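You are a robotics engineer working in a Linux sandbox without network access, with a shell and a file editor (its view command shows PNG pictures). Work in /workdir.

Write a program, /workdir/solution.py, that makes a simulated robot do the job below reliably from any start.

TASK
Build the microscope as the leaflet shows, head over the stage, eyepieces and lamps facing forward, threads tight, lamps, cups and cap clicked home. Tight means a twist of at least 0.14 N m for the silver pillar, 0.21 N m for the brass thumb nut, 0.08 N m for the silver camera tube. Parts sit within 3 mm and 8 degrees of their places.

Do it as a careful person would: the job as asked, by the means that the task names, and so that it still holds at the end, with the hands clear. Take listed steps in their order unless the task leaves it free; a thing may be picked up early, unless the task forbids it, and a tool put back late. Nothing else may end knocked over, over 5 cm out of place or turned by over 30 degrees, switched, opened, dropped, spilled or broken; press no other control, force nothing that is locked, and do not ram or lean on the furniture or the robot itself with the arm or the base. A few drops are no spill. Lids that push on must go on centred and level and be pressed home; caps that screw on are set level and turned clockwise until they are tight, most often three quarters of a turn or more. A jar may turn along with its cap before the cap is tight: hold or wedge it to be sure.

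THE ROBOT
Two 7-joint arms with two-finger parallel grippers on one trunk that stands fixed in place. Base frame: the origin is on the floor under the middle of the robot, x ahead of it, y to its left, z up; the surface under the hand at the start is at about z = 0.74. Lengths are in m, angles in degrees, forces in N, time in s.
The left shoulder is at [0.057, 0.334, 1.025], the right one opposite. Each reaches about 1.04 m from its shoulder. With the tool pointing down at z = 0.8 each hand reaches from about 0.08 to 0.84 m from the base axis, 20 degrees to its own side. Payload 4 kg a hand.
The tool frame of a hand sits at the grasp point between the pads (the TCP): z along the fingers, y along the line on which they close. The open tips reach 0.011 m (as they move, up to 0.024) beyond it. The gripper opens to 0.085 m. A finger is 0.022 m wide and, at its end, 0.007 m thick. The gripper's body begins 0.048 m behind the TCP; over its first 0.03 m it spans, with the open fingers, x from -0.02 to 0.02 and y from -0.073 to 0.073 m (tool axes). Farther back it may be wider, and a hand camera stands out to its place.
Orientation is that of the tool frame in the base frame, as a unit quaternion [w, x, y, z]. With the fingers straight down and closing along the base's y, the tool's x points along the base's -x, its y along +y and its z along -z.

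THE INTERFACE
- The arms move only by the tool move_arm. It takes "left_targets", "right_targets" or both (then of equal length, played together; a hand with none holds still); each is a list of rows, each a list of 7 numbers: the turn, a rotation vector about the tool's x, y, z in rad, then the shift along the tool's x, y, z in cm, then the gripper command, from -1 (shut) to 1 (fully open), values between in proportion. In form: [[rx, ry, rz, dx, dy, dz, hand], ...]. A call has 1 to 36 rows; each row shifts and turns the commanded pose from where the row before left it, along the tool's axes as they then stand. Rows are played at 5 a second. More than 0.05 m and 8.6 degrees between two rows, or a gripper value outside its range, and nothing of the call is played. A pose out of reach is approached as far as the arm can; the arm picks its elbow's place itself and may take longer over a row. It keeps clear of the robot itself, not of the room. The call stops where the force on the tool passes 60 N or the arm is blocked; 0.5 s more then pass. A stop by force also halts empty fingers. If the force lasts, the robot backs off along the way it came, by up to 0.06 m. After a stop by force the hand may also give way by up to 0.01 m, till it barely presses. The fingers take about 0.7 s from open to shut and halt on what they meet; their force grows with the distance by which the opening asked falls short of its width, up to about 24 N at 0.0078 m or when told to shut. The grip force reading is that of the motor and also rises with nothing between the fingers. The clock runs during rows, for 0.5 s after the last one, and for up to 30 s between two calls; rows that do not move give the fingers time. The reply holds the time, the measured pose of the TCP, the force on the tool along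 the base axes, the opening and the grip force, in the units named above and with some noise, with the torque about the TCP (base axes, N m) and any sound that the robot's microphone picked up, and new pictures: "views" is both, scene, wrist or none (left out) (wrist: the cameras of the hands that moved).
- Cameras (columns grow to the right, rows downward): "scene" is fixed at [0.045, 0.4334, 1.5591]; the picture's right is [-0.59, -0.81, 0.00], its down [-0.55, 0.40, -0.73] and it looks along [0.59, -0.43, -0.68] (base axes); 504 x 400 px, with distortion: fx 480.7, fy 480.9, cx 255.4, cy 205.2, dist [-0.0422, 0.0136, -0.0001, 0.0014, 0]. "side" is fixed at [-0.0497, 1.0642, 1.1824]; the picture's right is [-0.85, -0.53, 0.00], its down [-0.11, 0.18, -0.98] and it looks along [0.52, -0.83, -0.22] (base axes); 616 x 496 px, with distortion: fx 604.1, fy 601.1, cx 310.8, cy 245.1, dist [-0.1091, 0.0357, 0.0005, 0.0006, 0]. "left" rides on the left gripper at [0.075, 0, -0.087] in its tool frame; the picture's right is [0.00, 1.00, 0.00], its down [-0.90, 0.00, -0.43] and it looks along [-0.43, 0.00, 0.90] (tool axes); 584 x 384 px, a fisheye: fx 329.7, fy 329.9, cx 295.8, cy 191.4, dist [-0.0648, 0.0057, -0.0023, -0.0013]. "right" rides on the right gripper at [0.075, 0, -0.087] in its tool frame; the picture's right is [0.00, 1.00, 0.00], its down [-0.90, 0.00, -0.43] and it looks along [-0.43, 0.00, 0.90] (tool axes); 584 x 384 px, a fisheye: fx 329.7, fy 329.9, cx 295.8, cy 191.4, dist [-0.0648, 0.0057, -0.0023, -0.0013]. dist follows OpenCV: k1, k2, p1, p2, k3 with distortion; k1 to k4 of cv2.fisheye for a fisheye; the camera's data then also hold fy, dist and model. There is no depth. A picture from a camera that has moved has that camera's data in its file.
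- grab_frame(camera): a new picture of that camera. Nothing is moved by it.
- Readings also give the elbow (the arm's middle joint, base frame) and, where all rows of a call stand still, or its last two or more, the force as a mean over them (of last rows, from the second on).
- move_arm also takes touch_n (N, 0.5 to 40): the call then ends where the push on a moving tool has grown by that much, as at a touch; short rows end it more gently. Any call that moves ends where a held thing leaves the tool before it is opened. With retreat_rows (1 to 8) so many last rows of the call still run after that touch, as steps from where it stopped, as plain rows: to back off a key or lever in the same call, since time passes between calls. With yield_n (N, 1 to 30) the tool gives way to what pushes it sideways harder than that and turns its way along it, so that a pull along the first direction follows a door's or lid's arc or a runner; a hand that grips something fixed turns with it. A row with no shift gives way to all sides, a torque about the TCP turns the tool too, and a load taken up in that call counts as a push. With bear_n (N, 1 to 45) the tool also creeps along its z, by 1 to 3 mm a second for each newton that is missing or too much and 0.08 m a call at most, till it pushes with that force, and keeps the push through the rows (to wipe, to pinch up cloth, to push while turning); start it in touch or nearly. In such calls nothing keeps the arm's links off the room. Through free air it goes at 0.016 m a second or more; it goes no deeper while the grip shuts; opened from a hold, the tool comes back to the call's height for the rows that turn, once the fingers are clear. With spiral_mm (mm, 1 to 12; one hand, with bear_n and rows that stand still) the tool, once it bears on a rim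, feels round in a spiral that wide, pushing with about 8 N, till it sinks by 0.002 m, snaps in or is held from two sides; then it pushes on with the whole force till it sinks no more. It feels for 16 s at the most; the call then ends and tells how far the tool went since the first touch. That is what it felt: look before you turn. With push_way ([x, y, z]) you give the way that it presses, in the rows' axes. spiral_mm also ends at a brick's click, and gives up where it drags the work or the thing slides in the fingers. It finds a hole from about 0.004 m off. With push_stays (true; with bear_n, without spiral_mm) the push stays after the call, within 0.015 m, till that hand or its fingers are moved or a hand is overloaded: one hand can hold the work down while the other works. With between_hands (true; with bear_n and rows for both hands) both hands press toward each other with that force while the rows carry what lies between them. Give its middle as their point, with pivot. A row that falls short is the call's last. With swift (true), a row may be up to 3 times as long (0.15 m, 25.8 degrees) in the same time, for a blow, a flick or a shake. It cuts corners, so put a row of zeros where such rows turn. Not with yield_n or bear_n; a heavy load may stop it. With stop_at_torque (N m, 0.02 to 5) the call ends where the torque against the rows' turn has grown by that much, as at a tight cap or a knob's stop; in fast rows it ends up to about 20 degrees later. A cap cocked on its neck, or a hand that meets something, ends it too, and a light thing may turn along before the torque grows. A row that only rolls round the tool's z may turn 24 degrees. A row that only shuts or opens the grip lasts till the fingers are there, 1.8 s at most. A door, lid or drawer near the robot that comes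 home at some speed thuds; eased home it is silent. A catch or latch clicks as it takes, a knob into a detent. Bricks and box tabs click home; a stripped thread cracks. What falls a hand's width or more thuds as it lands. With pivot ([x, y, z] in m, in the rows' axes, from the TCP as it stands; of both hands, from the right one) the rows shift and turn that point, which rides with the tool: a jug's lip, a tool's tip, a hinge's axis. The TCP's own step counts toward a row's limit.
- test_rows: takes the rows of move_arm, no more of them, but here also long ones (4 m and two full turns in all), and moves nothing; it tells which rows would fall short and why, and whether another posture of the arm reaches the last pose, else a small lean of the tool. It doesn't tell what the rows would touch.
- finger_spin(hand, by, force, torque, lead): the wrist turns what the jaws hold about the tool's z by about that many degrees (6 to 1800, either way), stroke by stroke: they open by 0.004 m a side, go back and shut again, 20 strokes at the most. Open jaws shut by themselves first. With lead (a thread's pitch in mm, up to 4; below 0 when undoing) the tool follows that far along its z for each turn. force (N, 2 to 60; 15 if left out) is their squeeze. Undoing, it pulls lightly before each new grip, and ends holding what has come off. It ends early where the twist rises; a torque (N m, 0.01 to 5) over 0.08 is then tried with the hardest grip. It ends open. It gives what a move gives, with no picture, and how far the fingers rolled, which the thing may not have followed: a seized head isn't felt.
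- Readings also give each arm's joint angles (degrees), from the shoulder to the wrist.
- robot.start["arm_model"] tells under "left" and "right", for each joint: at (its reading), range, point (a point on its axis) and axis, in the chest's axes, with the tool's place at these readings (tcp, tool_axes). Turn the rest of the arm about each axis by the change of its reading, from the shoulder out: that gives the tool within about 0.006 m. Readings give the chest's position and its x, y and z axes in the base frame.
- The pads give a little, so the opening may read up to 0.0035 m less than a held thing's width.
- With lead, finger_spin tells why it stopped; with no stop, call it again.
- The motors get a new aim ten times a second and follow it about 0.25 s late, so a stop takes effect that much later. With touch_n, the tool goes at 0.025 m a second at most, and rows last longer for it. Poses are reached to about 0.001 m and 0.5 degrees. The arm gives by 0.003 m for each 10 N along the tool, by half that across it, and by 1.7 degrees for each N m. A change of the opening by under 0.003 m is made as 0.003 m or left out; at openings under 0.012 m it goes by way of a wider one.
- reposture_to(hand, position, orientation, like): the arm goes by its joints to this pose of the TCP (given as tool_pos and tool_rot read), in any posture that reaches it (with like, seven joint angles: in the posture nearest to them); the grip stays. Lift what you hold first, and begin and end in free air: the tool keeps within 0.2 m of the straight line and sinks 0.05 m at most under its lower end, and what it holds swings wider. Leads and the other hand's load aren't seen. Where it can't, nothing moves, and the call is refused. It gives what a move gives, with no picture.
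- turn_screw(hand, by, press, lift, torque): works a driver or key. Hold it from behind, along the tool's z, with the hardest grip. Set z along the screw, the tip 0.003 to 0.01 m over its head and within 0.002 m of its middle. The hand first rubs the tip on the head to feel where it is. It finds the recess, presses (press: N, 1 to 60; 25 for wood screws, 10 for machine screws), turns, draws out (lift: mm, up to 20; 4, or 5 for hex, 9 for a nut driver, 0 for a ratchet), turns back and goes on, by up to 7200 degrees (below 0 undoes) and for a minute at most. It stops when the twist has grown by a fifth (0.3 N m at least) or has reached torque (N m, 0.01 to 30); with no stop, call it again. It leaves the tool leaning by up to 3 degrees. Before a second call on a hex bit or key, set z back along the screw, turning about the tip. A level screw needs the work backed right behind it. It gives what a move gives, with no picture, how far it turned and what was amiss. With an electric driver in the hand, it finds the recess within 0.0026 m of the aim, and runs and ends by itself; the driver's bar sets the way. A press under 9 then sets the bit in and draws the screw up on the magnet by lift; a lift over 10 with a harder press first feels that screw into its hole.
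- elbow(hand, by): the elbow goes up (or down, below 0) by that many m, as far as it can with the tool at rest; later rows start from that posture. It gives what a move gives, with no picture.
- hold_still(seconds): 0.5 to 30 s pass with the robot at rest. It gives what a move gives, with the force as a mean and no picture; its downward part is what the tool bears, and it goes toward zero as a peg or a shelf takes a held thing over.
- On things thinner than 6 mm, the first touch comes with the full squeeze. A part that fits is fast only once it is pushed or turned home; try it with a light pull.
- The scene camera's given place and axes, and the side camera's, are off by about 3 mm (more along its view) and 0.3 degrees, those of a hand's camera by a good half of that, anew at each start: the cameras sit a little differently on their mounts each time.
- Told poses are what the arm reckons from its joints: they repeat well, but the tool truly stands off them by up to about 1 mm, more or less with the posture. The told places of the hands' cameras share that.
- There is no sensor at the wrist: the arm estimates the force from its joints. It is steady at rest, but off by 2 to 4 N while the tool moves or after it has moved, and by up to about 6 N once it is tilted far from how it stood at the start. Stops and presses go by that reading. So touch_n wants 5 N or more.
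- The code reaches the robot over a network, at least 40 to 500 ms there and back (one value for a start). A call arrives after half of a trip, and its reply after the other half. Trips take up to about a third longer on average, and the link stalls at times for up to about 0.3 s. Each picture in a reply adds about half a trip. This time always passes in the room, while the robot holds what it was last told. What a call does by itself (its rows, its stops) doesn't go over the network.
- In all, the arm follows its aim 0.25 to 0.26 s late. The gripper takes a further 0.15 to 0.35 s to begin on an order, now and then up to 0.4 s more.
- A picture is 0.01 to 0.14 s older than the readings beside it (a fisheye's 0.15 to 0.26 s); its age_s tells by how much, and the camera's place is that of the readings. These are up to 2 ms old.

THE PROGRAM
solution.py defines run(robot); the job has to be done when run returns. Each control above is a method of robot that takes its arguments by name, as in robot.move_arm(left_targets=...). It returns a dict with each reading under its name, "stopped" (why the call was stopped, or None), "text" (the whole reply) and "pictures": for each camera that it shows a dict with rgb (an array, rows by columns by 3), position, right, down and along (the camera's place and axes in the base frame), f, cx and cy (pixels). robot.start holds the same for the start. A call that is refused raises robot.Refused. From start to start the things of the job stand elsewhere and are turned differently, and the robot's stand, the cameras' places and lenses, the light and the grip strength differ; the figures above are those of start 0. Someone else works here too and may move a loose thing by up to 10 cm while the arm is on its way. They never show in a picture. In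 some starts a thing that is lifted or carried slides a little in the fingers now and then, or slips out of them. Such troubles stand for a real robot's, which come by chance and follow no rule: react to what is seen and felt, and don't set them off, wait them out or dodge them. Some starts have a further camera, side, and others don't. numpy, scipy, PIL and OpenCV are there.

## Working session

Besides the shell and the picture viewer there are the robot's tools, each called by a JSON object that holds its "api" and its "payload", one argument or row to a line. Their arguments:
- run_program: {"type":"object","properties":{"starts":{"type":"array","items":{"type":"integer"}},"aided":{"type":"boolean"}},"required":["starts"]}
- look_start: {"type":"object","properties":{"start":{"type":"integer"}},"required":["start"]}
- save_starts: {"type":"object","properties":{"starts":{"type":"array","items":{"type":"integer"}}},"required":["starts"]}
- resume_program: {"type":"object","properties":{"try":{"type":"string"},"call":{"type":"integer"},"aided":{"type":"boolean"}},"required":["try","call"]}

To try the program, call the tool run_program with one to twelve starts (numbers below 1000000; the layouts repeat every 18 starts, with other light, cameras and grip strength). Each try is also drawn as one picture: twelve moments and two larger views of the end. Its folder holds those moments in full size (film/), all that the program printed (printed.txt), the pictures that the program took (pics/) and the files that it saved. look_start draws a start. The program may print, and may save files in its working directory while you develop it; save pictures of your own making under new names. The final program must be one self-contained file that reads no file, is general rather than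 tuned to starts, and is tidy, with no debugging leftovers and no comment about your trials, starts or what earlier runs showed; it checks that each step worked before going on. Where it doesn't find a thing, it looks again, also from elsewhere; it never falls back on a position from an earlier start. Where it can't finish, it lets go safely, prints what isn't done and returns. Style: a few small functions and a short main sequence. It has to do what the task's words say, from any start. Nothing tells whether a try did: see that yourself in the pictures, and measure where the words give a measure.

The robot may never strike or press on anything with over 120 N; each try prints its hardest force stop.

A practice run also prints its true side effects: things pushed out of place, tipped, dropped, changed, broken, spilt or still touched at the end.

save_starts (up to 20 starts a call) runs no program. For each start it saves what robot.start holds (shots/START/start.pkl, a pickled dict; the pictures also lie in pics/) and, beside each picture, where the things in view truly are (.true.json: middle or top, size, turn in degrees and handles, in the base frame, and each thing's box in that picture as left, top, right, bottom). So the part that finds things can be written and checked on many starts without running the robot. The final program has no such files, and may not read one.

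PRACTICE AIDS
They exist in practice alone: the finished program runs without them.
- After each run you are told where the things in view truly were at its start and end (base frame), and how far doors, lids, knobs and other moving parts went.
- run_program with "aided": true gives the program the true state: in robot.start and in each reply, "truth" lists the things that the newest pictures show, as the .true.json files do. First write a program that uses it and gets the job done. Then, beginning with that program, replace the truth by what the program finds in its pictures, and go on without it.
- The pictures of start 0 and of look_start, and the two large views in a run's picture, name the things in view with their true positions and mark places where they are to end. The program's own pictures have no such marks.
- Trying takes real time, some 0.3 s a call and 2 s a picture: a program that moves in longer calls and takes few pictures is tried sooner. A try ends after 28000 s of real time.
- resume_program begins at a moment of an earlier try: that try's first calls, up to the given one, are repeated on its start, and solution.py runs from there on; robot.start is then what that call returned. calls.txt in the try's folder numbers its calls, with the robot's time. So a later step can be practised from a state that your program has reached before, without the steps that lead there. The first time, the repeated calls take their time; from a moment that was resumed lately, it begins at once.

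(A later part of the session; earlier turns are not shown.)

```bash
cd /workdir && cat src/d_sight.py
```

```text
# ---------------------------------------------------------------- seeing

def surface(level, colour):
    return placed([Box(colour, (150, 1100), (-900, 1200), (-50, 0))], pose(z=level))


TABLE_TOP = surface(TABLE, GREY)


class Picture:
    """A hand camera's picture, with the robot itself blanked out."""

    def __init__(self, shot, arm, robot_scene):
        turn = np.eye(4)
        turn[:3, :3] = Rotation.from_matrix(np.c_[shot["right"], shot["down"], shot["along"]]).as_matrix()
        self.arm, self.told = arm, shifted(turn, arm.T[:3, 3] - apply(turn, inv(LENS_PLACE)[:3, 3]))
        self.focus, self.centre = np.array([shot["f"], shot["fy"]]), np.array([shot["cx"], shot["cy"]])
        self.dist, self.rgb = np.array(shot["dist"], float), cv2.GaussianBlur(np.float32(shot["rgb"]), (0, 0), 0.6)
        self.grid = np.stack(np.meshgrid(*[np.arange(1.5, n, 4) for n in self.rgb.shape[1::-1]]), -1)
        flat = cv2.fisheye.undistortPoints((self.grid.reshape(-1, 1, 2) - self.centre) / self.focus, np.eye(3), self.dist)
        self.rays = unit(np.c_[flat[:, 0], np.ones(len(flat))])
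        self.rgb = self.blanked(robot_scene, 5).rgb

    def blanked(self, scene, margin=1):
        """A copy that shows nothing where the scene is, nor in the lens's dark corners."""
        hidden = (cast(scene, self.eye, self.rays @ self.T[:3, :3].T)[1] >= 0) | (self.rays[:, 2] < 0.5)
        hidden = cv2.resize(np.uint8(hidden).reshape(self.grid.shape[:2]), self.rgb.shape[1::-1])
        other = copy.copy(self)
        other.rgb = np.where(cv2.dilate(hidden, np.ones((2 * margin + 1,) * 2))[..., None], np.float32("nan"), self.rgb)
        return other

    @property
    def T(self):
        return self.told @ self.arm.mount

    @property
    def eye(self):
        return self.T[:3, 3]

    def project(self, points):
        x, y, z = np.moveaxis(apply(inv(self.T), points).astype(np.float32), -1, 0)
        out = np.hypot(x, y) + 1e-9
        off = np.minimum(np.arctan2(out, z), 1.4)
        scale = off * np.polyval(np.float32([*self.dist[::-1], 1]), off * off) / out
        return np.stack([x * scale, y * scale], -1) * np.float32(self.focus) + np.float32(self.centre)

    def sample(self, points):
        """The colours at which points of the room appear; nan where they are out of sight."""
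        spots = self.project(points).reshape(-1, 2)
        padded = np.resize(spots, (len(spots) // 1000 + 1, 1000, 2))
        colours = cv2.remap(self.rgb, padded, None, cv2.INTER_LINEAR, borderValue=(np.nan,) * 3)
        return colours.reshape(-1, 3)[:len(spots)].reshape(points.shape)

    def frames(self, points):
        return (abs(self.project(points) - self.centre) < self.centre + 10).all(-1)

    def shows(self, points):
        return np.isfinite(self.sample(np.asarray(points))[..., 0])


def tones(rgb):
    """Brightness and two hues, on a scale on which a change of the light only adds a constant."""
    return np.log(rgb + 20) @ np.float32([[0.33, 0.7, -0.6], [0.33, 0, 1.2], [0.33, -0.7, -0.6]])


def render(scene, eye, rays, gleam=False):
    """The depth, the expected colour and the shine that each ray meets; with gleam, metal mirrors the ceiling."""
    depth, which, normal = cast(scene, eye, rays)
    paint = np.array([solid.colour for solid, _ in scene] + [UNKNOWN])[which]
    mirrored = rays[:, 2] - 2 * dot(rays, normal) * normal[:, 2]
    metal = 0.7 + gleam * ((mirrored - 0.55) / 0.4).clip(0, 1) ** 2
    light = norm(normal) * np.maximum(0.5 + 0.5 * normal[:, 2].clip(0) ** 2, metal * paint[:, 3])
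    return depth, 138 * paint[:, :3] * light[:, None], paint[:, 3]


def visible_edges(picture, part, scene):
    """Edge points of a part, a step of one pixel across each, and the colours expected on both sides."""
    eye, found = picture.eye, []
    pixel = norm(part.T[:3, 3] - eye) / picture.focus[0]
    for solid, T in part.scene():
        edges = solid.edges(apply(inv(T), eye), max(3 * pixel, 0.03 * norm(solid.high - solid.low)))
        found.append(np.c_[apply(T, edges[:, :3]), edges[:, 3:] @ T[:3, :3].T])
    points, tangents = np.hsplit(np.vstack(found), 2)
    across = np.cross(unit(points - eye), tangents)
    keep = picture.shows(points) & (norm(across) > 0.3)
    points, far = points[keep], norm(points[keep] - eye)
    across = unit(across[keep]) * far[:, None] / picture.focus[0]
    rays = unit(np.vstack([points, points - 1.5 * across, points + 1.5 * across]) - eye)
    depth, colour, shine = (np.split(column, 3) for column in render(scene, eye, rays))
    contrast, matt = tones(colour[2]) - tones(colour[1]), shine[1] + shine[2] == 0
    contrast[~matt & (norm(contrast[:, 1:]) > 0.4), 0] = 0  # brass keeps its hue, but not its brightness
    contrast[~matt & (contrast[:, 0] != 0) & (norm(contrast) < 0.6)] = np.nan
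    outline = (abs(np.minimum(depth[1], 9) - np.minimum(depth[2], 9)) > 0.006) | (shine[1] != shine[2])
    keep = (depth[0] > far - 0.0008) & ((norm(contrast) > 0.15) | np.isnan(contrast[:, 0]) & outline)
    step = np.where(abs(contrast[:, :1]) > 0, colour[2] - colour[1], np.nan)
    return points[keep], across[keep], step[keep], contrast[keep]


class Edges:
    """How strongly a picture shows a part's edges, at offsets across them of up to `reach` pixels."""

    def __init__(self, picture, part, scene, reach):
        self.picture, self.part = picture, part
        self.points, self.across, step, contrast = visible_edges(picture, part, scene)
        self.offsets = np.arange(-reach, reach + 0.1, 0.5)
        wider = np.arange(-reach - 1.5, reach + 1.6, 0.5)
        colours = picture.sample(self.points[:, None] + wider[:, None] * self.across[:, None])
        slope, seen = colours[:, 4:-2] - colours[:, 2:-4], tones(colours[:, 6:]) - tones(colours[:, :-6])
        seen[contrast[:, 0] == 0, :, 0] = 0
        unsure = np.isnan(contrast[:, :1])
        self.slope = np.nan_to_num(np.where(np.isnan(step[:, :1]), norm(slope), dot(slope, unit(step)[:, None])))
        alike = 2 * dot(seen, contrast[:, None]) / (dot(seen, seen) + dot(contrast, contrast)[:, None])
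        self.alike = np.where(unsure, np.minimum(norm(seen) / 0.3, 0.8), alike)
        self.weight = np.where(unsure[:, 0], 0.3, np.minimum(norm(contrast), 0.8))

    def match(self, expected, spread):
        """For each point the offset of the likeliest edge near the expected one, and how well that agrees."""
        before, here, after = self.slope[:, :-2], self.slope[:, 1:-1], self.slope[:, 2:]
        offset = self.offsets[1:-1] + 0.25 * (after - before) / np.maximum(2 * here - before - after, 0.01)
        merit = np.nan_to_num(self.alike[:, 1:-1]).clip(0) * (here >= before) * (here > after) * (here > 2)
        merit = merit / (1 + ((offset - expected[:, None]) / spread) ** 2)
        best = np.arange(len(merit)), merit.argmax(1)
        return np.where(merit[best] > 0, offset[best], 0), merit[best]

    def motion(self, frame, sigmas):
        """By how many pixels each point moves across its edge per unit of a frame's six freedoms."""
        pull = self.across / dot(self.across, self.across)[:, None]
        return np.c_[pull @ frame[:3, :3], np.cross(self.points - frame[:3, 3], pull) @ frame[:3, :3]] * sigmas


def freedom(shift, turn):
    """How far something may be off along and about three axes, given in mm and degrees."""
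    return np.r_[np.array(shift) * MM, np.radians(turn)]


def fit(pictures, parts, around, free, mounts=(), reaches=(7, 3)):
    """Moves things until their edges lie on those in the pictures; returns how well they then agree (0 to 1).

    `free` lists (part, frame, freedom) for what may move; `mounts` lists arms whose camera may sit askew.
    """
    total = np.zeros(6 * (len(free) + len(mounts)))
    askew = freedom((1.5, 1.5, 1.5), (0.3, 0.3, 0.3))
    for reach in reaches:
        scene = around + [solid for part in parts for solid in part.scene()]
        sets = [Edges(picture, part, scene, reach) for picture in pictures for part in parts]
        J = np.vstack([np.hstack([e.motion(frame, sigmas) * e.part.rides_on(part) for part, frame, sigmas in free]
                                 + [-e.motion(e.picture.T, askew) * (e.picture.arm is arm) for arm in mounts])
                       for e in sets])
        weight = np.concatenate([e.weight * 40 / (len(e.weight) + 40) for e in sets])
        ends, change = np.cumsum([len(e.weight) for e in sets])[:-1], 0 * total
        for spread in np.geomspace(reach / 1.5, reach / 3.5, 5):
            matches = [e.match(expected, spread) for e, expected in zip(sets, np.split(J @ change, ends))]
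            offset, merit = map(np.concatenate, zip(*matches))
            w = 4 * weight * merit / (1 + ((offset - J @ change) / spread) ** 2) / spread ** 2
            change = np.linalg.solve((J.T * w) @ J + np.eye(len(total)), J.T @ (w * offset) - total)
        total += change
        for (part, frame, sigmas), by in zip(free, change.reshape(-1, 6)):
            part.put(frame @ nudge(sigmas * by) @ inv(frame) @ part.T, part.parent)
        for arm, by in zip(mounts, change.reshape(-1, 6)[len(free):]):
            arm.mount = arm.mount @ nudge(askew * by)
    return float(weight @ merit / (weight.sum() + 1))


def flat_poses(spots):
    """Poses on the table for rows of x, y and yaw."""
    poses = np.tile(pose(z=TABLE), (len(spots), 1, 1))
    poses[:, :2, 3], poses[:, :3, :3] = spots[:, :2], Rotation.from_euler("z", spots[:, 2], True).as_matrix()
    return poses


class Template:
    """How parts that rest on a surface look from many sides: points on and beside them, and their tones."""

    def __init__(self, parts, ground):
        self.level, self.gleam = ground[0][1][2, 3], 30 < parts[0].tilt() < 150
        self.origin = pose(*(parts[0].middle() if self.gleam else parts[0].T[:3, 3])[:2], TABLE)
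        outline = np.vstack([apply(part.T, skin(SHAPES[part.kind])) for part in parts])
        scene = ground + [solid for part in parts for solid in part.scene()]
        centre, self.step = outline.mean(0), np.clip(np.ptp(outline, axis=0)[:2].min() / 7, 0.003, 0.018)
        self.centre, k = centre - self.origin[:3, 3], np.arange(48)
        self.sides = Rotation.from_euler("yz", np.c_[np.sqrt(k / 48) * 62, k * 137.5], True).as_matrix()
        views = [self.view(scene, outline, centre + 0.33 * side[:, 2], side) for side in self.sides]
        self.points, self.tones = (np.float32(column) for column in zip(*views))

    def view(self, scene, outline, eye, side):
        flat, margin = (outline - eye) @ side, 1.5 * self.step / 0.33
        flat = flat[:, :2] / -flat[:, 2:]
        shares = (np.arange(400)[:, None] * [0.7549, 0.5698] + 0.5) % 1
        flat = flat.min(0) - margin + shares * (np.ptp(flat, axis=0) + 2 * margin)
        rays = unit(np.c_[flat, -np.ones(len(flat))] @ side.T)
        depth, colour, _ = render(scene, eye, rays, self.gleam)
        on = np.flatnonzero(np.isfinite(depth) & (eye[2] + depth * rays[:, 2] > self.level + 0.0005))
        apart = norm(flat[:, None] - flat[on])
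        used = np.resize(np.flatnonzero((apart.min(1) < 1.3 * margin) & np.isfinite(colour[:, 0])), 120)
        points = eye + depth[on[apart.argmin(1)], None] * rays
        return points[used] - self.origin[:3, 3], tones(colour[used])

    def likeness(self, pictures, spots, used=120):
        """For each spot (x, y, yaw) how much the pictures look as if the parts stood there (1 at best)."""
        poses, total, views = flat_poses(spots).astype(np.float32), np.zeros(len(spots)), np.full(len(spots), 0.5)
        turns, places = poses[:, :3, :3], poses[:, :3, 3]
        for picture in pictures:
            near = np.flatnonzero(picture.frames(places + turns @ self.centre))
            toward = ((picture.eye - places[near])[:, None] @ turns[near])[:, 0] - self.centre
            side = (toward @ self.sides[:, :, 2].T).argmax(1)
            seen = tones(picture.sample(self.points[side, :used] @ turns[near].swapaxes(1, 2) + places[near, None]))
            there = np.isfinite(seen[..., :1])
            count = np.float32(there.sum(1, keepdims=True) + 1e-6)
            a, b = ((v - v.sum(1, keepdims=True) / count) * there
                    for v in (np.nan_to_num(seen), self.tones[side, :used] * there))
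            weight = (count[:, 0, 0] / used) ** 2
            total[near] += weight * 2 * (a * b).sum((1, 2)) / ((a * a + b * b).sum((1, 2)) + 0.002 * used)
            views[near] += weight
        return total / views


def search(pictures, parts, low, high, turns, count=4, ground=TABLE_TOP):
    """The likeliest poses of parts[0], which bears the others, if it rests as it does now anywhere in an area."""
    template = Template(parts, ground)
    pitch = max(template.step, np.sqrt(np.prod(np.subtract(high, low)) * len(turns) / 7e5))
    step = np.array([pitch, pitch, np.ptp(turns) / len(turns)])
    spots = np.stack(np.meshgrid(*[np.arange(a, b, pitch) for a, b in zip(low, high)], turns), -1).reshape(-1, 3)
    for used in (10, 32, 120):
        rating = np.concatenate([template.likeness(pictures, spots[k:k + 5000], used)
                                 for k in range(0, len(spots), 5000)])
        best = np.argsort(-rating)[:len(spots) // 10 + 200 if used < 120 else None]
        spots, rating = spots[best], rating[best]
    around = np.unique((np.array(list(np.ndindex(3, 3, 3))) - 1) * step, axis=0)
    found = []
    for _ in range(count):
        best = spots[rating.argmax()]
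        rating[(norm(spots[:, :2] - best[:2]) < 4 * step[0]) & (abs(wrap(spots[:, 2] - best[2])) < 45)] = -1
        for finer in (around / 2, around / 2, around / 4, around / 4):
            best = best + finer[template.likeness(pictures, best + finer).argmax()]
        found.append(best)
    return flat_poses(np.array(found)) @ inv(template.origin) @ parts[0].T


class Surprise:
    """What a picture shows that a known scene does not account for."""

    def __init__(self, picture, scene):
        def blur(values):
            return cv2.GaussianBlur(values.reshape(*picture.grid.shape[:2], 3), (0, 0), 8).reshape(-1, 3)

        self.eye, rays = picture.eye, picture.rays @ picture.T[:3, :3].T
        depth, colour, _ = render(scene, self.eye, rays)
        seen = cv2.resize(picture.rgb, picture.grid.shape[1::-1], interpolation=cv2.INTER_AREA).reshape(-1, 3)
        rest = tones(seen) - tones(colour)
        there = np.isfinite(rest[:, 0])
        rest -= np.median(rest[there], 0) if there.any() else 0
        plain = np.repeat(norm(rest)[:, None] < 0.25, 3, 1) * 1.0
        rest -= blur(np.nan_to_num(rest) * plain) / (blur(plain) + 0.05)
        self.rays, self.depth, self.known, self.rest = rays[there], depth[there], tones(colour[there]), rest[there]
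        apart = clearance(scene[1:], self.eye + (self.depth[:, None] * self.rays)[:, None])
        self.unshaded = self.rest.copy()  # beside a known thing, some darkness may be its shadow
        self.unshaded[:, 0] -= (apart > 0.0005) * (1 - apart / 0.02).clip(0) * self.rest[:, 0].clip(-0.3, 0)

    def explained(self, scene):
        """How much of it some further solids account for, and how much they would if they really were there."""
        def misfit(difference):
            return np.log1p(dot(difference, difference) / 0.04)

        centres, radii = map(np.array, zip(*[ball(*solid) for solid in scene]))
        offset, radius = centres.mean(0) - self.eye, (norm(centres - centres.mean(0)) + radii).max()
        near = np.flatnonzero(self.rays @ offset > np.sqrt(max(offset @ offset - radius ** 2, 0)))
        depth, colour, shine = render(scene, self.eye, self.rays[near], gleam=True)
        on = depth < self.depth[near] + 0.002
        rest, known, colour = self.rest[near[on]], self.known[near[on]], colour[on]
        dull = np.where(shine[on, None] == 1, np.minimum(colour, colour * 105 / colour[:, :1]), colour)
        left = np.minimum(misfit(rest + known - tones(colour)), misfit(rest + known - tones(dull)) + 0.1)
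        return (misfit(self.unshaded[near[on]]) - left).sum(), misfit(tones(dull) - known).sum()
```

```bash
cd /workdir && cat src/e_plan.py
```

```text
# ---------------------------------------------------------------- the bench

class Bench:
    """The robot, the room and the parts, as they are believed to stand."""

    def __init__(self, robot):
        self.robot, self.parts, self.wall = robot, [], -0.54
        self.arms = [Arm(robot, side) for side in ("right", "left")]

    def all(self, kind):
        return [part for part in self.parts if part.kind == kind]

    def one(self, kind):
        return self.all(kind)[0]

    def riding(self, bearer):
        return [part for part in self.parts if part.rides_on(bearer)]

    def loose(self):
        return [part for part in self.parts if part.parent is None and part.kind in GRIPS and part.kind != "base"]

    def free_arms(self):
        return [arm for arm in self.arms if not arm.steadies and not self.riding(arm)]

    def other(self, arm):
        return self.arms[arm is self.arms[0]]

    def scene(self, without=()):
        return TABLE_TOP + [solid for part in self.parts if part not in without for solid in part.scene()]

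    def obstacles(self, arm, without=()):
        """All that an arm has to keep clear of; the other arm is at rest unless it steadies something."""
        room = [Box(UNKNOWN, (-400, 1200), (self.wall / MM, -1500), (0, 2000)),
                Box(UNKNOWN, (1020, 1200), (-1000, 1200), (0, 2000)),
                Box(UNKNOWN, (-200, 170), (-220, 220), (0, 1150)), Box(UNKNOWN, (-200, 130), (-120, 120), (0, 1600))]
        other = self.other(arm)
        return self.scene([*without, *self.riding(arm)]) + placed(room, np.eye(4)) + other.body(not other.steadies)

    def look(self, arm):
        reply = self.robot.grab_frame(camera=arm.side)
        shot = reply["pictures"][arm.side]
        dbg_look(self, arm, shot, reply.get("truth"))  # DBG
        return Picture(shot, arm, placed(hand_shape(arm.width), arm.T) + self.other(arm).body())


# ---------------------------------------------------------------- grips

BACK = 0.05  # a hand comes to a grip, and leaves it, along its own axis over this length
ALL_ROUND = range(0, 360, 15)


@dataclass
class Grip:
    """The tool's pose in a part's frame, the part's width there, and how unwelcome the grip is."""
    T: np.ndarray
    width: float
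    cost: float

    @property
    def opening(self):
        return min(self.width + 0.012, OPEN)


def pinch(point, width, beyond, tilts, turns=(0,), cost=0.0):
    """Grips round a point of a part, with the finger tips so many mm beyond it."""
    depth = at(z=beyond - finger_reach(width * MM) / MM)
    return [Grip(at(*point, turn, tilt) @ DOWN @ depth, width * MM, cost + (tilt / 60) ** 2 + 0.3 * (tilt < 0))
            for tilt in tilts for turn in turns]


def nip(floor, width, tilts, cost=0.0):
    """Grips on a flat part, with the lowest corner of the fingers `floor` mm over its underside."""
    return [Grip(at(z=floor + 5 * np.sin(np.radians(tilt)), pitch=tilt) @ DOWN
                 @ at(6 * np.sign(tilt), 0, -finger_reach(width * MM) / MM), width * MM, cost + tilt / 15)
            for tilt in tilts]


ANY_TILT = (-45, -30, -15, 0, 15, 30, 45, 60, 75, 90)
GRIPS = {
    "base": [Grip(at(-75, yaw=turn) @ grip.T, grip.width, grip.cost)
             for grip in nip(24, 42, (0, 15, 30)) for turn in ALL_ROUND],
    "plate": nip(1.2, 58, (0, 10, 20)),
    "clip": pinch((0, 0, 18.5), 12.8, 9.5, (0, 15, 30, 45), ALL_ROUND),
    "pillar": pinch((0, 0, 128), 25, 13.5, ANY_TILT),
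    "lamp": pinch((0, 0, 16.5), 22, 9, (45, 60, 70), ALL_ROUND)
    + pinch((17, 0, 80), 17.6, 15, (-30, -15, 0, 15, 30), (0, 180), cost=4),
    "sleeve": pinch((0, 0, 80), 34, 12, ANY_TILT),
    "ring": nip(-2, 40, (0, 10, 20, 30)) + nip(0.7, 40, (0, 10), cost=3),
    "focus arm": pinch((52, 0, 25), 70, 14, (*ANY_TILT, 105, 120), (0, 180))
    + pinch((52, 0, 25), 70, 1, (-15, 0, 15), (0, 180), cost=5),
    "washer": nip(-2.5, 34, (0, 10, 20, 30)) + nip(0.5, 34, (0, 10), cost=3),
    "nut": nip(2.5, 31.4, (0, 15, 30, 45)),
    "cap": nip(2.5, 15.8, (0, 15, 30, 45)),
    "head": pinch((0, 0, 104), 56, 11.5, (-5, 0, 5), (90, 270))
    + [grip for s in BOTH for grip in pinch((0, 18 * s, 97), 56, 13, (75, 82), (90 * s,), cost=2)]
    + pinch((0, 0, 62), 62, 12, (75,), ALL_ROUND, cost=3) + pinch((0, 0, 66), 62, 12, (82, 90), ALL_ROUND, cost=3),
    "tube": pinch((0, 0, 36), 29, 12, ANY_TILT),
    "camera": pinch((0, 0, 39), 43.6, 11, ANY_TILT),
    "eyepiece": pinch((0, 0, 39), 28.8, 10, ANY_TILT),
    "cup": nip(3, 36, (0, 15, 30, 45, 55)),
}
HEAD_HOLDS = [grip for s in BOTH for grip in pinch((0, 34 * s, 100), 56, 13, (75, 90), (90 * s,))
              + pinch((0, 34 * s, 100), 56, 13, (-75, -90), (-90 * s,))]
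RING_HOLDS = pinch((115, 0, 11), 69, 8, (-30, -15, 0, 15, 30), (0, 180))
# By these round stretches (from, to and width in mm) a part is taken when it has fallen over.
STRETCHES = {"clip": (15.3, 22, 12.8), "pillar": (60, 95, 25), "lamp": (0, 26, 22), "sleeve": (30, 95, 34),
             "nut": (3, 14, 31.4), "cap": (0, 13, 15.8), "head": (52, 90, 62), "tube": (10, 48, 29),
             "camera": (23, 52, 43.6), "eyepiece": (20, 44, 28.8), "cup": (0, 15.7, 36)}
ROUND = {"plate", "pillar", "sleeve", "ring", "washer", "nut", "cap", "tube", "camera", "eyepiece", "cup"}


def alike(kind, T):
    """Poses in which a part fills the same space as at T."""
    turns = [0] if kind not in ROUND else ALL_ROUND if abs(T[2, 2]) > 0.7 else [0, 180]
    return np.array([T @ pose(yaw=turn) for turn in turns])


def grips_across(part, level):
    """Grips on the round stretch of a fallen part; the fingers are level at a turn of `level` about its axis."""
    low, high, width = STRETCHES[part.kind]
    axis, reach, middle = np.arange(low, high), finger_reach(width * MM), part_patches(part.kind)[..., 2].mean() / MM
    leans = [(range(-150, 151, 15), 0)] + [((-90, -60, 60, 90), roll) for roll in (-24, -12, 12, 24)]
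    for z, beyond, (tilts, roll) in itertools.product(np.linspace(low, high, 5), (-2, 0.5, 3, 6, 10), leans):
        for grip in pinch((0, 0, z), width, beyond, tilts, (level + roll, level + roll + 180)):
            x, _, depth = apply(inv(grip.T), np.outer(axis, UP) * MM).T
            padded = axis[(abs(x) < 0.011) & (depth < reach - 0.001) & (depth > reach - 0.03)]
            if len(padded) >= 4:
                cost = 12 / len(padded) + abs(padded.mean() - middle) / 25 + 2 / (3 + beyond) + abs(roll) / 12
                yield Grip(grip.T, grip.width, cost)


def grips_by_the_ends(part, level):
    """Grips on both ends of a short fallen part, by which it can be fetched from far away."""
    length = max(solid.high[2] for solid in SHAPES[part.kind]) / MM
    for beyond, turn in itertools.product((2, 6), (-90, 90)) if part.kind in ROUND and length < 60 else ():
        for grip in pinch((0, 0, length / 2), length, beyond, (90,), level + np.arange(-45, 46, 15), cost=4 / beyond):
            yield Grip(grip.T @ pose(yaw=turn), grip.width, grip.cost)


def grips_for(part):
    """The grips to try on a part; on one that has fallen over, all that come from above and clear the ground."""
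    if part.tilt() < 30 or part.kind not in STRETCHES:
        return GRIPS[part.kind]
    level, grips = np.degrees(np.arctan2(part.T[2, 1], part.T[2, 0])), []
    ground = apply(part.T, skin(SHAPES[part.kind], 0.003))[:, 2].min()
    for grip in (*grips_across(part, level), *grips_by_the_ends(part, level)):
        tool = part.T @ grip.T
        tips = [[0.011 * s, (grip.opening / 2 + 0.007) * t, finger_reach(grip.width)] for s in BOTH for t in BOTH]
        if tool[2, 2] < -0.4 and apply(tool, tips)[:, 2].min() > ground + 0.0005:
            grips.append(grip)
    return grips + GRIPS[part.kind]


@functools.cache
def hand_patches(width_mm):
    """The surface of the hand, less the ends of the fingers, which may come close to things."""
    solids = hand_shape(width_mm * MM)
    points = np.vstack([skin(solids[:1] + solids[6:], 0.008), skin(solids[1:6], 0.018)])
    points[:, 2] = np.minimum(points[:, 2], finger_reach(width_mm * MM) - 0.003)
    return patches(points)


@functools.cache
def part_patches(kind):
    return patches(skin(SHAPES[kind], 0.012))


def link_room(scene, joints):
    """How far the upper arm's end, the forearm and the wrist stay from the scene in each posture."""
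    shares = np.linspace(0, 1, 6)[:, None]
    points = [joints[:, a, None] * (1 - shares) + joints[:, b, None] * shares for a, b in ((3, 5), (5, 6))]
    return clearance(scene, np.concatenate(points, 1), LINK)


def crowding(room, least, ample):
    """The cost of passing near things: nothing with ample room, forbidden with less than the least."""
    return np.where(room < least, np.inf, np.maximum(1 - room / ample, 0) ** 2)


def rate(arm, scene, stations, opening):
    """What it costs an arm to take its hand through each row of stations (rows x poses)."""
    wrist_up = (stations @ pose(z=-0.14))[..., 2, 3] > TABLE + 0.04
    cost = np.where(((arm.span(stations) < SPAN) & wrist_up).all(1), 0.0, np.inf)
    for T in arm.dead_ends:
        cost[((gap(stations, T) < 0.06) & (abs(stations - T).max((2, 3)) < 0.35)).any(1)] = np.inf
    left = np.flatnonzero(cost == 0)
    if len(left):
        lead = arm.within_reach(glide(arm.rest, stations[left, 0], np.linspace(0.1, 0.9, 8)))
        q, joints, strain = (v[:, 8:] for v in arm.follow(arm.rest_joints, np.concatenate([lead, stations[left]], 1)))
        room = link_room(scene, joints.reshape(-1, 7, 3)).reshape(len(left), -1)
        cost[left] = np.where(strain.max(1) < 1, 3 * strain.max(1), np.inf) + 5 * crowding(room, 0.008, 0.03).max(1)
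        cost[left] += 0.5 * (q[..., :3:2] ** 2).sum(2).max(1)
        left = np.flatnonzero(np.isfinite(cost))
    if len(left):
        room = room_left(scene, stations[left].reshape(-1, 4, 4), hand_patches(round(opening / MM)))
        cost[left] += 0.3 * crowding(room, 0.002, 0.015).reshape(len(left), -1).sum(1)
    return cost


def rate_grips(arm, scene, grips, poses, lift):
    """The cost of each grip on a part at each of the poses, if the part is to come or go by the vector `lift`."""
    cost = np.full((len(grips), len(poses)), np.inf)
    for opening in {grip.opening for grip in grips}:
        rows = [k for k, grip in enumerate(grips) if grip.opening == opening]
        tools = np.concatenate([poses @ grips[k].T for k in rows])
        stations = np.stack([tools @ pose(z=-BACK), tools, shifted(tools, lift)], 1)
        cost[rows] = rate(arm, scene, stations, opening).reshape(len(rows), -1)
    return cost


def fitting(kind, grips):
    """The cost of each grip, with that of the fingers coming near the part's own edges."""
    part = placed(SHAPES[kind], np.eye(4))
    rooms = [room_left(part, np.array([grip.T @ pose(z=-back) for back in (0, 0.015, 0.03)]),
                       hand_patches(round(grip.opening / MM))).min() for grip in grips]
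    return np.array([grip.cost for grip in grips]) + 2 * crowding(np.array(rooms), 0.0, 0.006)


@dataclass(order=True)
class Plan:
    """Which arm takes a part by which grip, and the part's poses to go with it at the start and at the goal."""
    cost: float
    arm: Arm = field(compare=False)
    grip: Grip = field(compare=False)
    start: np.ndarray = field(compare=False)
    goal: np.ndarray = field(compare=False)


def plan_grip(bench, part, grips, goals=None, lift=0.0 * UP, arms=None):
    """The best way to grip a part and, if goals are given, to bring it to one of them from `lift` away."""
    starts, plans = alike(part.kind, part.T), []
    for arm in arms or bench.free_arms():
        scene = bench.obstacles(arm, [part])
        taking = rate_grips(arm, scene, grips, starts, (0.0 if goals is None else 0.025) * UP)
        good = np.flatnonzero(np.isfinite(taking.min(1)))
        if len(good):
            chosen = [grips[k] for k in good]
            giving = np.zeros((len(good), 1)) if goals is None else rate_grips(arm, scene, chosen, goals, lift)
            cost = fitting(part.kind, chosen) + taking[good].min(1) + giving.min(1)
            k = cost.argmin()
            goal = None if goals is None else goals[giving[k].argmin()]
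            plans.append(Plan(cost[k], arm, chosen[k], starts[taking[good[k]].argmin()], goal))
    return min((plan for plan in plans if np.isfinite(plan.cost)), default=None)


# ---------------------------------------------------------------- ways through free air

def detours(arm, goal):
    """Lists of stops on the way to a goal, from the straight way to wide ones."""
    def over(T, z):
        return arm.within_reach(shifted(T, max(z - T[2, 3], 0) * UP))
    yield [goal]
    for z in (0.9, 0.96, 1.02, 1.08, 1.14):
        if z > min(arm.T[2, 3], goal[2, 3]):
            yield [over(arm.T, z), over(goal, z), goal]
    chance = np.random.default_rng(0)
    for _ in range(40):
        z = chance.uniform(0.9, 1.15)
        first, last = (over(T @ pose(z=-chance.uniform(0, 0.08)), chance.uniform(0.75, z)) for T in (arm.T, goal))
        middle = glide(first, np.array([last, arm.rest]), [chance.uniform()])[chance.integers(2), 0]
        yield [first, over(shifted(middle, chance.normal(0, 0.06, 3)), z), last, goal]


def risk(arm, scene, sets, way):
    """By how much a way overtaxes the arm or comes too near to things; at most 1 for a good way."""
    poses = np.concatenate([arm.T[None], way])
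    _, joints, strain = (v[0] for v in arm.follow(arm.q, poses[None]))
    gone = np.r_[0, np.cumsum(gap(poses[1:], poses[:-1]))]
    worst = (strain / np.maximum(1, strain[0] * 1.2 - 5 * gone)).max()
    for room, scale in ((room_left(scene, poses, sets), 0.01), (link_room(scene, joints)[:, None], 0.02)):
        wanted = np.minimum(room[0] - 0.002 + 0.2 * gone[:, None], room[-1] - 0.002 + 0.2 * (gone[-1] - gone)[:, None])
        worst = max(worst, 1 + (np.minimum(wanted, 0.025) - room).max() / scale)
    return worst


def find_way(bench, arm, goal):
    """The first good way to a goal, or else the least risky one, as its risk and its legs."""
    scene, sets, ways = bench.obstacles(arm), hand_patches(round(max(arm.width, arm.opening) / MM)), []
    for part in bench.riding(arm):
        sets = np.vstack([sets, apply(inv(arm.T) @ part.T, part_patches(part.kind))])
    for stops in detours(arm, goal):
        ends = list(zip([arm.T] + stops, stops))
        turning = np.argmax([norm(turn_of(inv(A) @ B)) for A, B in ends])
        for long_way in (False, True):
            legs = [steps(A, B, long_way=long_way and k == turning) for k, (A, B) in enumerate(ends)]
            legs = [arm.within_reach(leg) for leg, (A, B) in zip(legs, ends) if not np.allclose(A, B, atol=0.002)]
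            ways.append((risk(arm, scene, sets, np.concatenate(legs + [goal[None]])), legs))
            if ways[-1][0] <= 1:
                return ways[-1]
    return min(ways, key=lambda way: way[0])


def travel(bench, arm, goal):
    """Takes a hand, with what it holds, through free air to a pose; an idle other hand makes way first."""
    other = bench.other(arm)
    if goal is not arm.rest and not other.steadies and gap(other.T, other.rest) > 0.01:
        travel(bench, other, other.rest)
    danger, legs = find_way(bench, arm, goal)
    dbg(f"   way {arm.side[0]} risk {danger:.2f} legs {[len(leg) for leg in legs]}", dbg_way(bench, arm, legs, goal)) if danger > 1 else 0  # DBG
    try:
        if danger > (6 if goal is arm.rest else 3):
            raise Trouble(f"the {arm.side} arm finds no free way")
        for leg in legs:
            arm.sweep(leg)
        arm.go(goal)
    except Trouble:
        arm.dead_ends += [] if arm.has_lost_hold() else [goal]
        raise
```

```bash
cd /workdir && cat src/f_find.py
```

```text
# ---------------------------------------------------------------- finding the parts

KIT = ["head", "focus arm", "foot", "sleeve", "camera", "nut", "eyepiece", "eyepiece", "cup", "cup", "tube", "cap"]
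BORNE = {"tray": ON_TRAY, "foot": [("pillar", at(z=8))]}
TABLE_AREA = np.array([[0.28, -0.7], [1.0, 0.66]])
LEVEL, ANY_WAY = freedom((5, 5, 0), (0, 0, 5)), freedom((2, 2, 2), (6, 6, 5))
SURE = 0.55  # the rating at which a search for a part ends
# The agreement with a picture at which a part counts as seen; shiny and grey parts have faint edges.
PLAIN = collections.defaultdict(lambda: 0.17, base=0.3, pillar=0.1, tube=0.12, cup=0.12, washer=0.14, cap=0.14)


def overview(bench):
    """Pictures of the whole table from both hands."""
    height, pictures = max([1.0] + [part.T[2, 3] + 0.18 for part in bench.parts if part.built_in]), []
    for arm in bench.free_arms():
        arm.opening, side = 0.0, np.sign(arm.shoulder[1])
        for x, y, tilt in ((0.45, 0.4, 0), (0.53, 0.4, 15), (0.7, 0.4, 25), (0.7, 0.13, 25), (0.53, 0.13, 15), (0.45, 0.13, 0)):
            travel(bench, arm, arm.within_reach(pose(x, side * y, height, 180, tilt) @ DOWN))
            pictures.append(bench.look(arm))
    return pictures


def close_look(bench, point, arms, turns=ALL_ROUND, back=0.1):
    """A picture of a point from near by."""
    aims = np.array([pose(*point, turn, tilt) @ DOWN @ pose(z=-back - further)
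                     for further in (0, 0.06, 0.12) for tilt in (0, 35, 20, 50) for turn in turns])
    dislike = 0.4 * (np.arange(len(aims)) // len(turns))
    costs = [rate(arm, bench.obstacles(arm), aims[:, None], 0.0) + dislike for arm in arms]
    which, k = np.unravel_index(np.argmin(costs), np.shape(costs))
    if np.isinf(costs[which][k]):
        return []
    arms[which].opening = 0.0
    travel(bench, arms[which], aims[k])
    return [bench.look(arms[which])]


def look_around(bench, point, back=0.1):
    """Pictures of a point from up to three sides."""
    return [picture for first in (60, 150, 240)
            for picture in close_look(bench, point, bench.free_arms(), range(first, first + 75, 15), back)]


def on_table(part, shift=5.0, turn=5.0):
    """The freedom of a part that rests on the table."""
    return part, pose(*part.T[:3, 3]), freedom((shift, shift, 0), (0, 0, turn))


def best_of(bench, pictures, part, candidates, play=LEVEL):
    """Fits a part from each candidate pose and leaves it where it agrees best; returns that agreement."""
    group, results = bench.riding(part), []
    around, outline = bench.scene(group), part_patches(part.kind).reshape(-1, 3)
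    for T in candidates:
        part.put(T, part.parent)
        near = sorted((p for p in pictures if p.shows(apply(T, outline)).mean() > 0.12), key=lambda p: norm(p.eye - T[:3, 3]))
        free = [(part, T if part.built_in else pose(*apply(T, outline.mean(0))), play)]
        results.append((fit(near[:4], group, around, free, reaches=(10, 5)) if near else 0.0, part.T))
    agreement, T = max(results, key=lambda result: result[0])
    part.put(T, part.parent)
    dbg(f"   {part.kind} {T[:3, 3].round(3)} {yaw_of(T):.0f} tilt {angle(T[:3, 2], UP):.0f}", np.round(sorted(r[0] for r in results)[::-1][:3], 2)) if sys._getframe(1).f_code.co_name != 'ranking' else 0  # DBG
    return agreement


def spot(bench, pictures, kind):
    """Finds a part of the kit, with what it bears, and adds it to the bench; returns the pictures without it."""
    part = Part(kind, pose(0.6, 0, TABLE))
    group = [part] + [Part(name, part.T @ place, part) for name, place in BORNE.get(kind, [])]
    bench.parts += group
    if kind == "leaflet":
        best_of(bench, pictures, part, search(pictures, group, (0.78, -0.35), (0.93, 0.35), [0], count=10))
        candidates = [part.T @ pose(y=y) for y in np.arange(-0.3, 0.3, 0.02)]
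    else:
        candidates = search(pictures, group, *TABLE_AREA, [0] if kind in ROUND | {"foot"} else ALL_ROUND)
    best_of(bench, pictures, part, candidates)
    return [picture.blanked([solid for member in group for solid in member.scene()]) for picture in pictures]


def calibrate(bench, pictures, reaches):
    """Fits all that is known, and the way the cameras sit on the hands, to the pictures."""
    parts = [part for part in bench.parts if part.kind != "leaflet"]
    free = [on_table(part, 3, 2) for part in parts if part.parent is None]
    agreement = fit(pictures, parts, bench.scene(parts), free, bench.arms, reaches)
    dbg(f"calibrate {agreement:.2f}", *[dbg_off(np.eye(4), arm.mount) + ' ;' for arm in bench.arms])  # DBG


def survey(bench):
    """Finds the parts of the kit and the leaflet, and calibrates the cameras on them."""
    bench.parts = []
    pictures = overview(bench)
    unexplained = spot(bench, spot(bench, pictures, "base"), "tray")
    calibrate(bench, pictures, (12, 6, 3))
    for kind in KIT + ["leaflet"]:
        unexplained = spot(bench, unexplained, kind)
    bench.wall = min([bench.wall] + [part.T[1, 3] - 0.13 for part in bench.parts])
    for arm in bench.arms[::-1]:
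        for turns in (range(75, 135, 15), range(240, 300, 15)):
            pictures += close_look(bench, apply(bench.one("base").T, [0, 0, 0.022]), [arm], turns)
    calibrate(bench, pictures, (7, 3))
    bench.one("base").built_in = True


def sight(bench, pictures, part):
    """Fits a part, and all that it stands on, to new pictures; returns which of them is missing, if any."""
    root, group = part.root(), bench.riding(part.root())
    from_the_side = all(picture.T[2, 2] > -0.7 for picture in pictures)  # from there, distances are misjudged
    firm = part.built_in and (from_the_side or any(arm.steadies for arm in bench.arms))
    free = [on_table(root, *(1, 0.3) if firm else (2, 1) if root.built_in else (4, 3))]
    free += [(other, other.T, freedom(np.array([0.6, 0.6, 0]) * (other.kind == "head"), (0, 0, 3)))
             for other in group if other is not root and other.kind not in ROUND and not firm]
    before = part.T  # DBG
    whole = fit(pictures, group, bench.scene(group), free, reaches=(12, 6, 3))
    if not part.built_in:
        fit(pictures, [part], bench.scene([part]), [on_table(part, 1, 2)])
    place = part.place
    own = fit(pictures[-1:], [part], bench.scene([part]), [on_table(part, 0.5, 0)], reaches=(3,))
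    part.place = place
    dbg(f"   sight[{len(DBG['looks']) - 1}] {part.kind} {whole:.2f} {own:.2f} :", dbg_off(before, part.T))  # DBG
    if whole < (0.22 if root.built_in else 0.11):
        return root
    return part if own < PLAIN[part.kind] and part.kind != "base" else None


# ---------------------------------------------------------------- finding a part that has fallen or been moved

@functools.cache
def resting_poses(kind):
    """The poses in which a part can rest on a level surface at the origin, from upright to upside down."""
    if kind not in STRETCHES and kind != "focus arm":
        return [np.eye(4)]
    points = skin(SHAPES[kind], 0.002)
    hull, poses = ConvexHull(points), []
    rocking = np.array([(pose(yaw=turn) @ pose(pitch=2))[:3, 2] for turn in ([0, 180] if kind in ROUND else ALL_ROUND)])
    for down in sorted(hull.equations[:, :3], key=lambda down: down[2]):
        down = np.r_[norm(down[:2]), 0, down[2]] if kind in ROUND else down
        T = nudge(np.r_[0, 0, 0, unit(np.cross(down, -UP) + [0, 1e-9, 0]) * np.radians(angle(down, -UP))])
        corners = apply(T, points[hull.vertices] - points.mean(0))
        stable = (corners @ rocking.T).min(0).max() < corners[:, 2].min()
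        if stable and all(angle(T[2, :3], other[2, :3]) > 12 for other in poses):
            poses.append(shifted(T, -apply(T, points)[:, 2].min() * UP))
    return poses[:-1] if kind in ("tube", "sleeve", "pillar") else poses


def places_to_try(bench, pictures, part, area):
    """Likely poses of a part in an area, resting in any way on the table, on the tray or on the base."""
    group, candidates, grounds = bench.riding(part), [], [(area, TABLE_TOP)]
    for bearer in (bench.one("tray"), bench.one("base")) if len(group) == 1 and part.kind != "base" else ():
        board = SHAPES[bearer.kind][0]
        corners = apply(bearer.T, skin([board]))[:, :2]
        shared = np.array([np.maximum(corners.min(0), area[0]), np.minimum(corners.max(0), area[1])])
        grounds += [(shared, surface(TABLE + board.high[2], board.colour))] * int((shared[0] < shared[1]).all())
    for (where, ground), rest in itertools.product(grounds, resting_poses(part.kind)):
        part.put(pose(0.6, 0, ground[0][1][2, 3]) @ rest, None)
        turns = [0] if part.kind in ROUND | {"foot"} and abs(rest[2, 2]) > 0.99 else ALL_ROUND
        candidates += list(search(pictures, group, *where, turns, 8 if ground is TABLE_TOP else 3, ground))
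    return candidates


class Evidence:
    """What some pictures tell about the pose of a part that may not be where it was."""

    def __init__(self, bench, pictures, part):
        self.bench, self.pictures, self.part, self.group = bench, pictures, part, bench.riding(part)
        self.outline, around = skin(SHAPES[part.kind], 0.005), bench.scene(self.group)
        self.surprises = [Surprise(picture, around) for picture in pictures]
        self.ground = [solid for solid in around if ball(*solid)[0][2] < TABLE + 0.021]

    def floats(self, T):
        """By how much the part would hang over the low things under it."""
        points = apply(T, self.outline)
        eye = points.mean(0) + 5 * UP
        return (cast(self.ground, eye, unit(points - eye))[0] - norm(points - eye)).min(initial=0.1)

    def explained(self, T):
        """How much of the pictures the part accounts for at a pose, and how much it should."""
        self.part.put(T, self.part.parent)
        scene = [solid for member in self.group for solid in member.scene()]
        return np.sum([surprise.explained(scene) for surprise in self.surprises] + [(0, 20)], 0)

    def merit(self, T):
        found, due = self.explained(T)
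        return found - due * min(abs(self.floats(T)), 0.012) * 15

    def improved(self, T, rounds):
        """A pose after so many ever smaller moves by chance, of which only those for the better are kept."""
        chance, best, middle = np.random.default_rng(0), self.merit(T), self.outline.mean(0)
        play = np.r_[0.005, 0.005, 0.002, np.full(3, 0.007 / norm(self.outline - middle).max())]
        for size in np.geomspace(1, 0.15, rounds):
            frame = pose(*apply(T, middle))
            other = frame @ nudge(size * play * chance.normal(size=6) * chance.integers(2, size=6)) @ inv(frame) @ T
            other = shifted(other, UP * -self.floats(other) * chance.integers(2))
            merit = self.merit(other)
            if merit > best:
                T, best = other, merit
        return T

    def ranking(self, expected, area, guesses=()):
        """Ratings and poses, the best first: of the expected ones, and of any in an area, resting or leaning."""
        others = [solid for other in self.bench.parts if other not in self.group and other.kind not in ("base", "tray")
                  for solid in other.scene()]
        resting = places_to_try(self.bench, [picture.blanked(others) for picture in self.pictures], self.part, area)
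        resting = sorted(resting, key=self.merit, reverse=True)[:12]
        if self.part.kind == "pillar":  # its thin stud is easily overlooked
            resting += [T @ at(z=148, pitch=180) for T in resting[:3] if T[2, 2] < 0.5]
        tries = [(T, LEVEL, 0.1) for T in expected] + [(T, LEVEL, -0.05 * (1 - T[2, 2])) for T in resting]
        if len(self.group) == 1 and self.part.kind != "base":
            leaning = sorted((self.improved(T, 50) for T in [*guesses, *resting[:8]]), key=self.merit, reverse=True)[:3]
            tries += [(self.improved(T, 120), ANY_WAY, -0.1 - 0.05 * (1 - T[2, 2])) for T in leaning]
        due, results = np.median([self.explained(T)[1] for T in resting[:5]]), []
        for T, play, bonus in tries:
            agreement = best_of(self.bench, self.pictures, self.part, [T], play)
            T = self.part.T
            misses = sum(gap(T, miss) < 0.008 and angle(T[:3, 2], miss[:3, 2]) < 20 for miss in self.part.misses)
            found, own_due = self.explained(T)
            bonus -= (bonus <= 0) * 10 * min(abs(self.floats(T)), 0.012)
            share = max(found / max(due, own_due), agreement - 0.5)
            results.append((agreement + 0.7 * share + bonus - 0.12 * misses, T))
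            DBG['why'][T.tobytes()] = f"{agreement:.2f} {found:.0f}/{own_due:.0f} {bonus:.2f}"  # DBG
        return sorted(results, key=lambda result: -result[0])


def find_again(bench, part):
    """Looks for a part near its last place and then all over the table; tells whether it had stayed in place."""
    dbg("find_again", part.kind, part.T[:3, 3].round(3), dbg_times())  # DBG
    last, parent, pictures, findings = part.T, part.parent, [], []
    toppled = [T @ pose(pitch=tilt) for T in part.likely if part.kind in ("clip", "lamp") for tilt in (20, 40)]
    for place in [last[:3, 3], *part.trail, None]:
        pictures += overview(bench) if place is None else look_around(bench, place, 0.2)
        area = TABLE_AREA if place is None else place[:2] + [[-0.17], [0.17]]
        area = np.maximum(area, [TABLE_AREA[0, 0], bench.wall])
        guesses = Evidence(bench, pictures, part).ranking([last] + part.likely, area, toppled)
        for _ in range(2):
            guesses = [(rating, T) for rating, T in guesses if all(gap(T, seen) > 0.05 for _, seen in findings)]
            if guesses and guesses[0][0] > 0.25 and not any(rating > SURE for rating, _ in findings):
                dbg_pose("guess", part, *guesses[0])  # DBG
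                part.put(guesses[0][1], parent)
                middle = part.middle() if part.tilt() > 30 else part.T[:3, 3]
                near = Evidence(bench, look_around(bench, part.middle()) or pictures, part)
                expected = [T for T in [last] + part.likely if gap(T, guesses[0][1]) < 0.02]
                findings.append(near.ranking(expected, middle[:2] + [[-0.05], [0.05]], [guesses[0][1]])[0])
                dbg_pose("found", part, *findings[-1])  # DBG
        part.put(last, parent)
        if any(rating > SURE for rating, _ in findings):
            break
    rating, T = max(findings, key=lambda finding: finding[0], default=(0, last))
    if rating < 0.6 * SURE:
        raise Trouble(f"the {part.kind} is nowhere to be seen")
    stayed = gap(T, last) < 0.005 and angle(T[:3, 2], last[:3, 2]) < 15
    part.put(last if stayed and parent else T, parent if stayed else None)
    part.built_in, part.in_doubt = part.built_in and part.parent is parent, False
    return bool(stayed)
```

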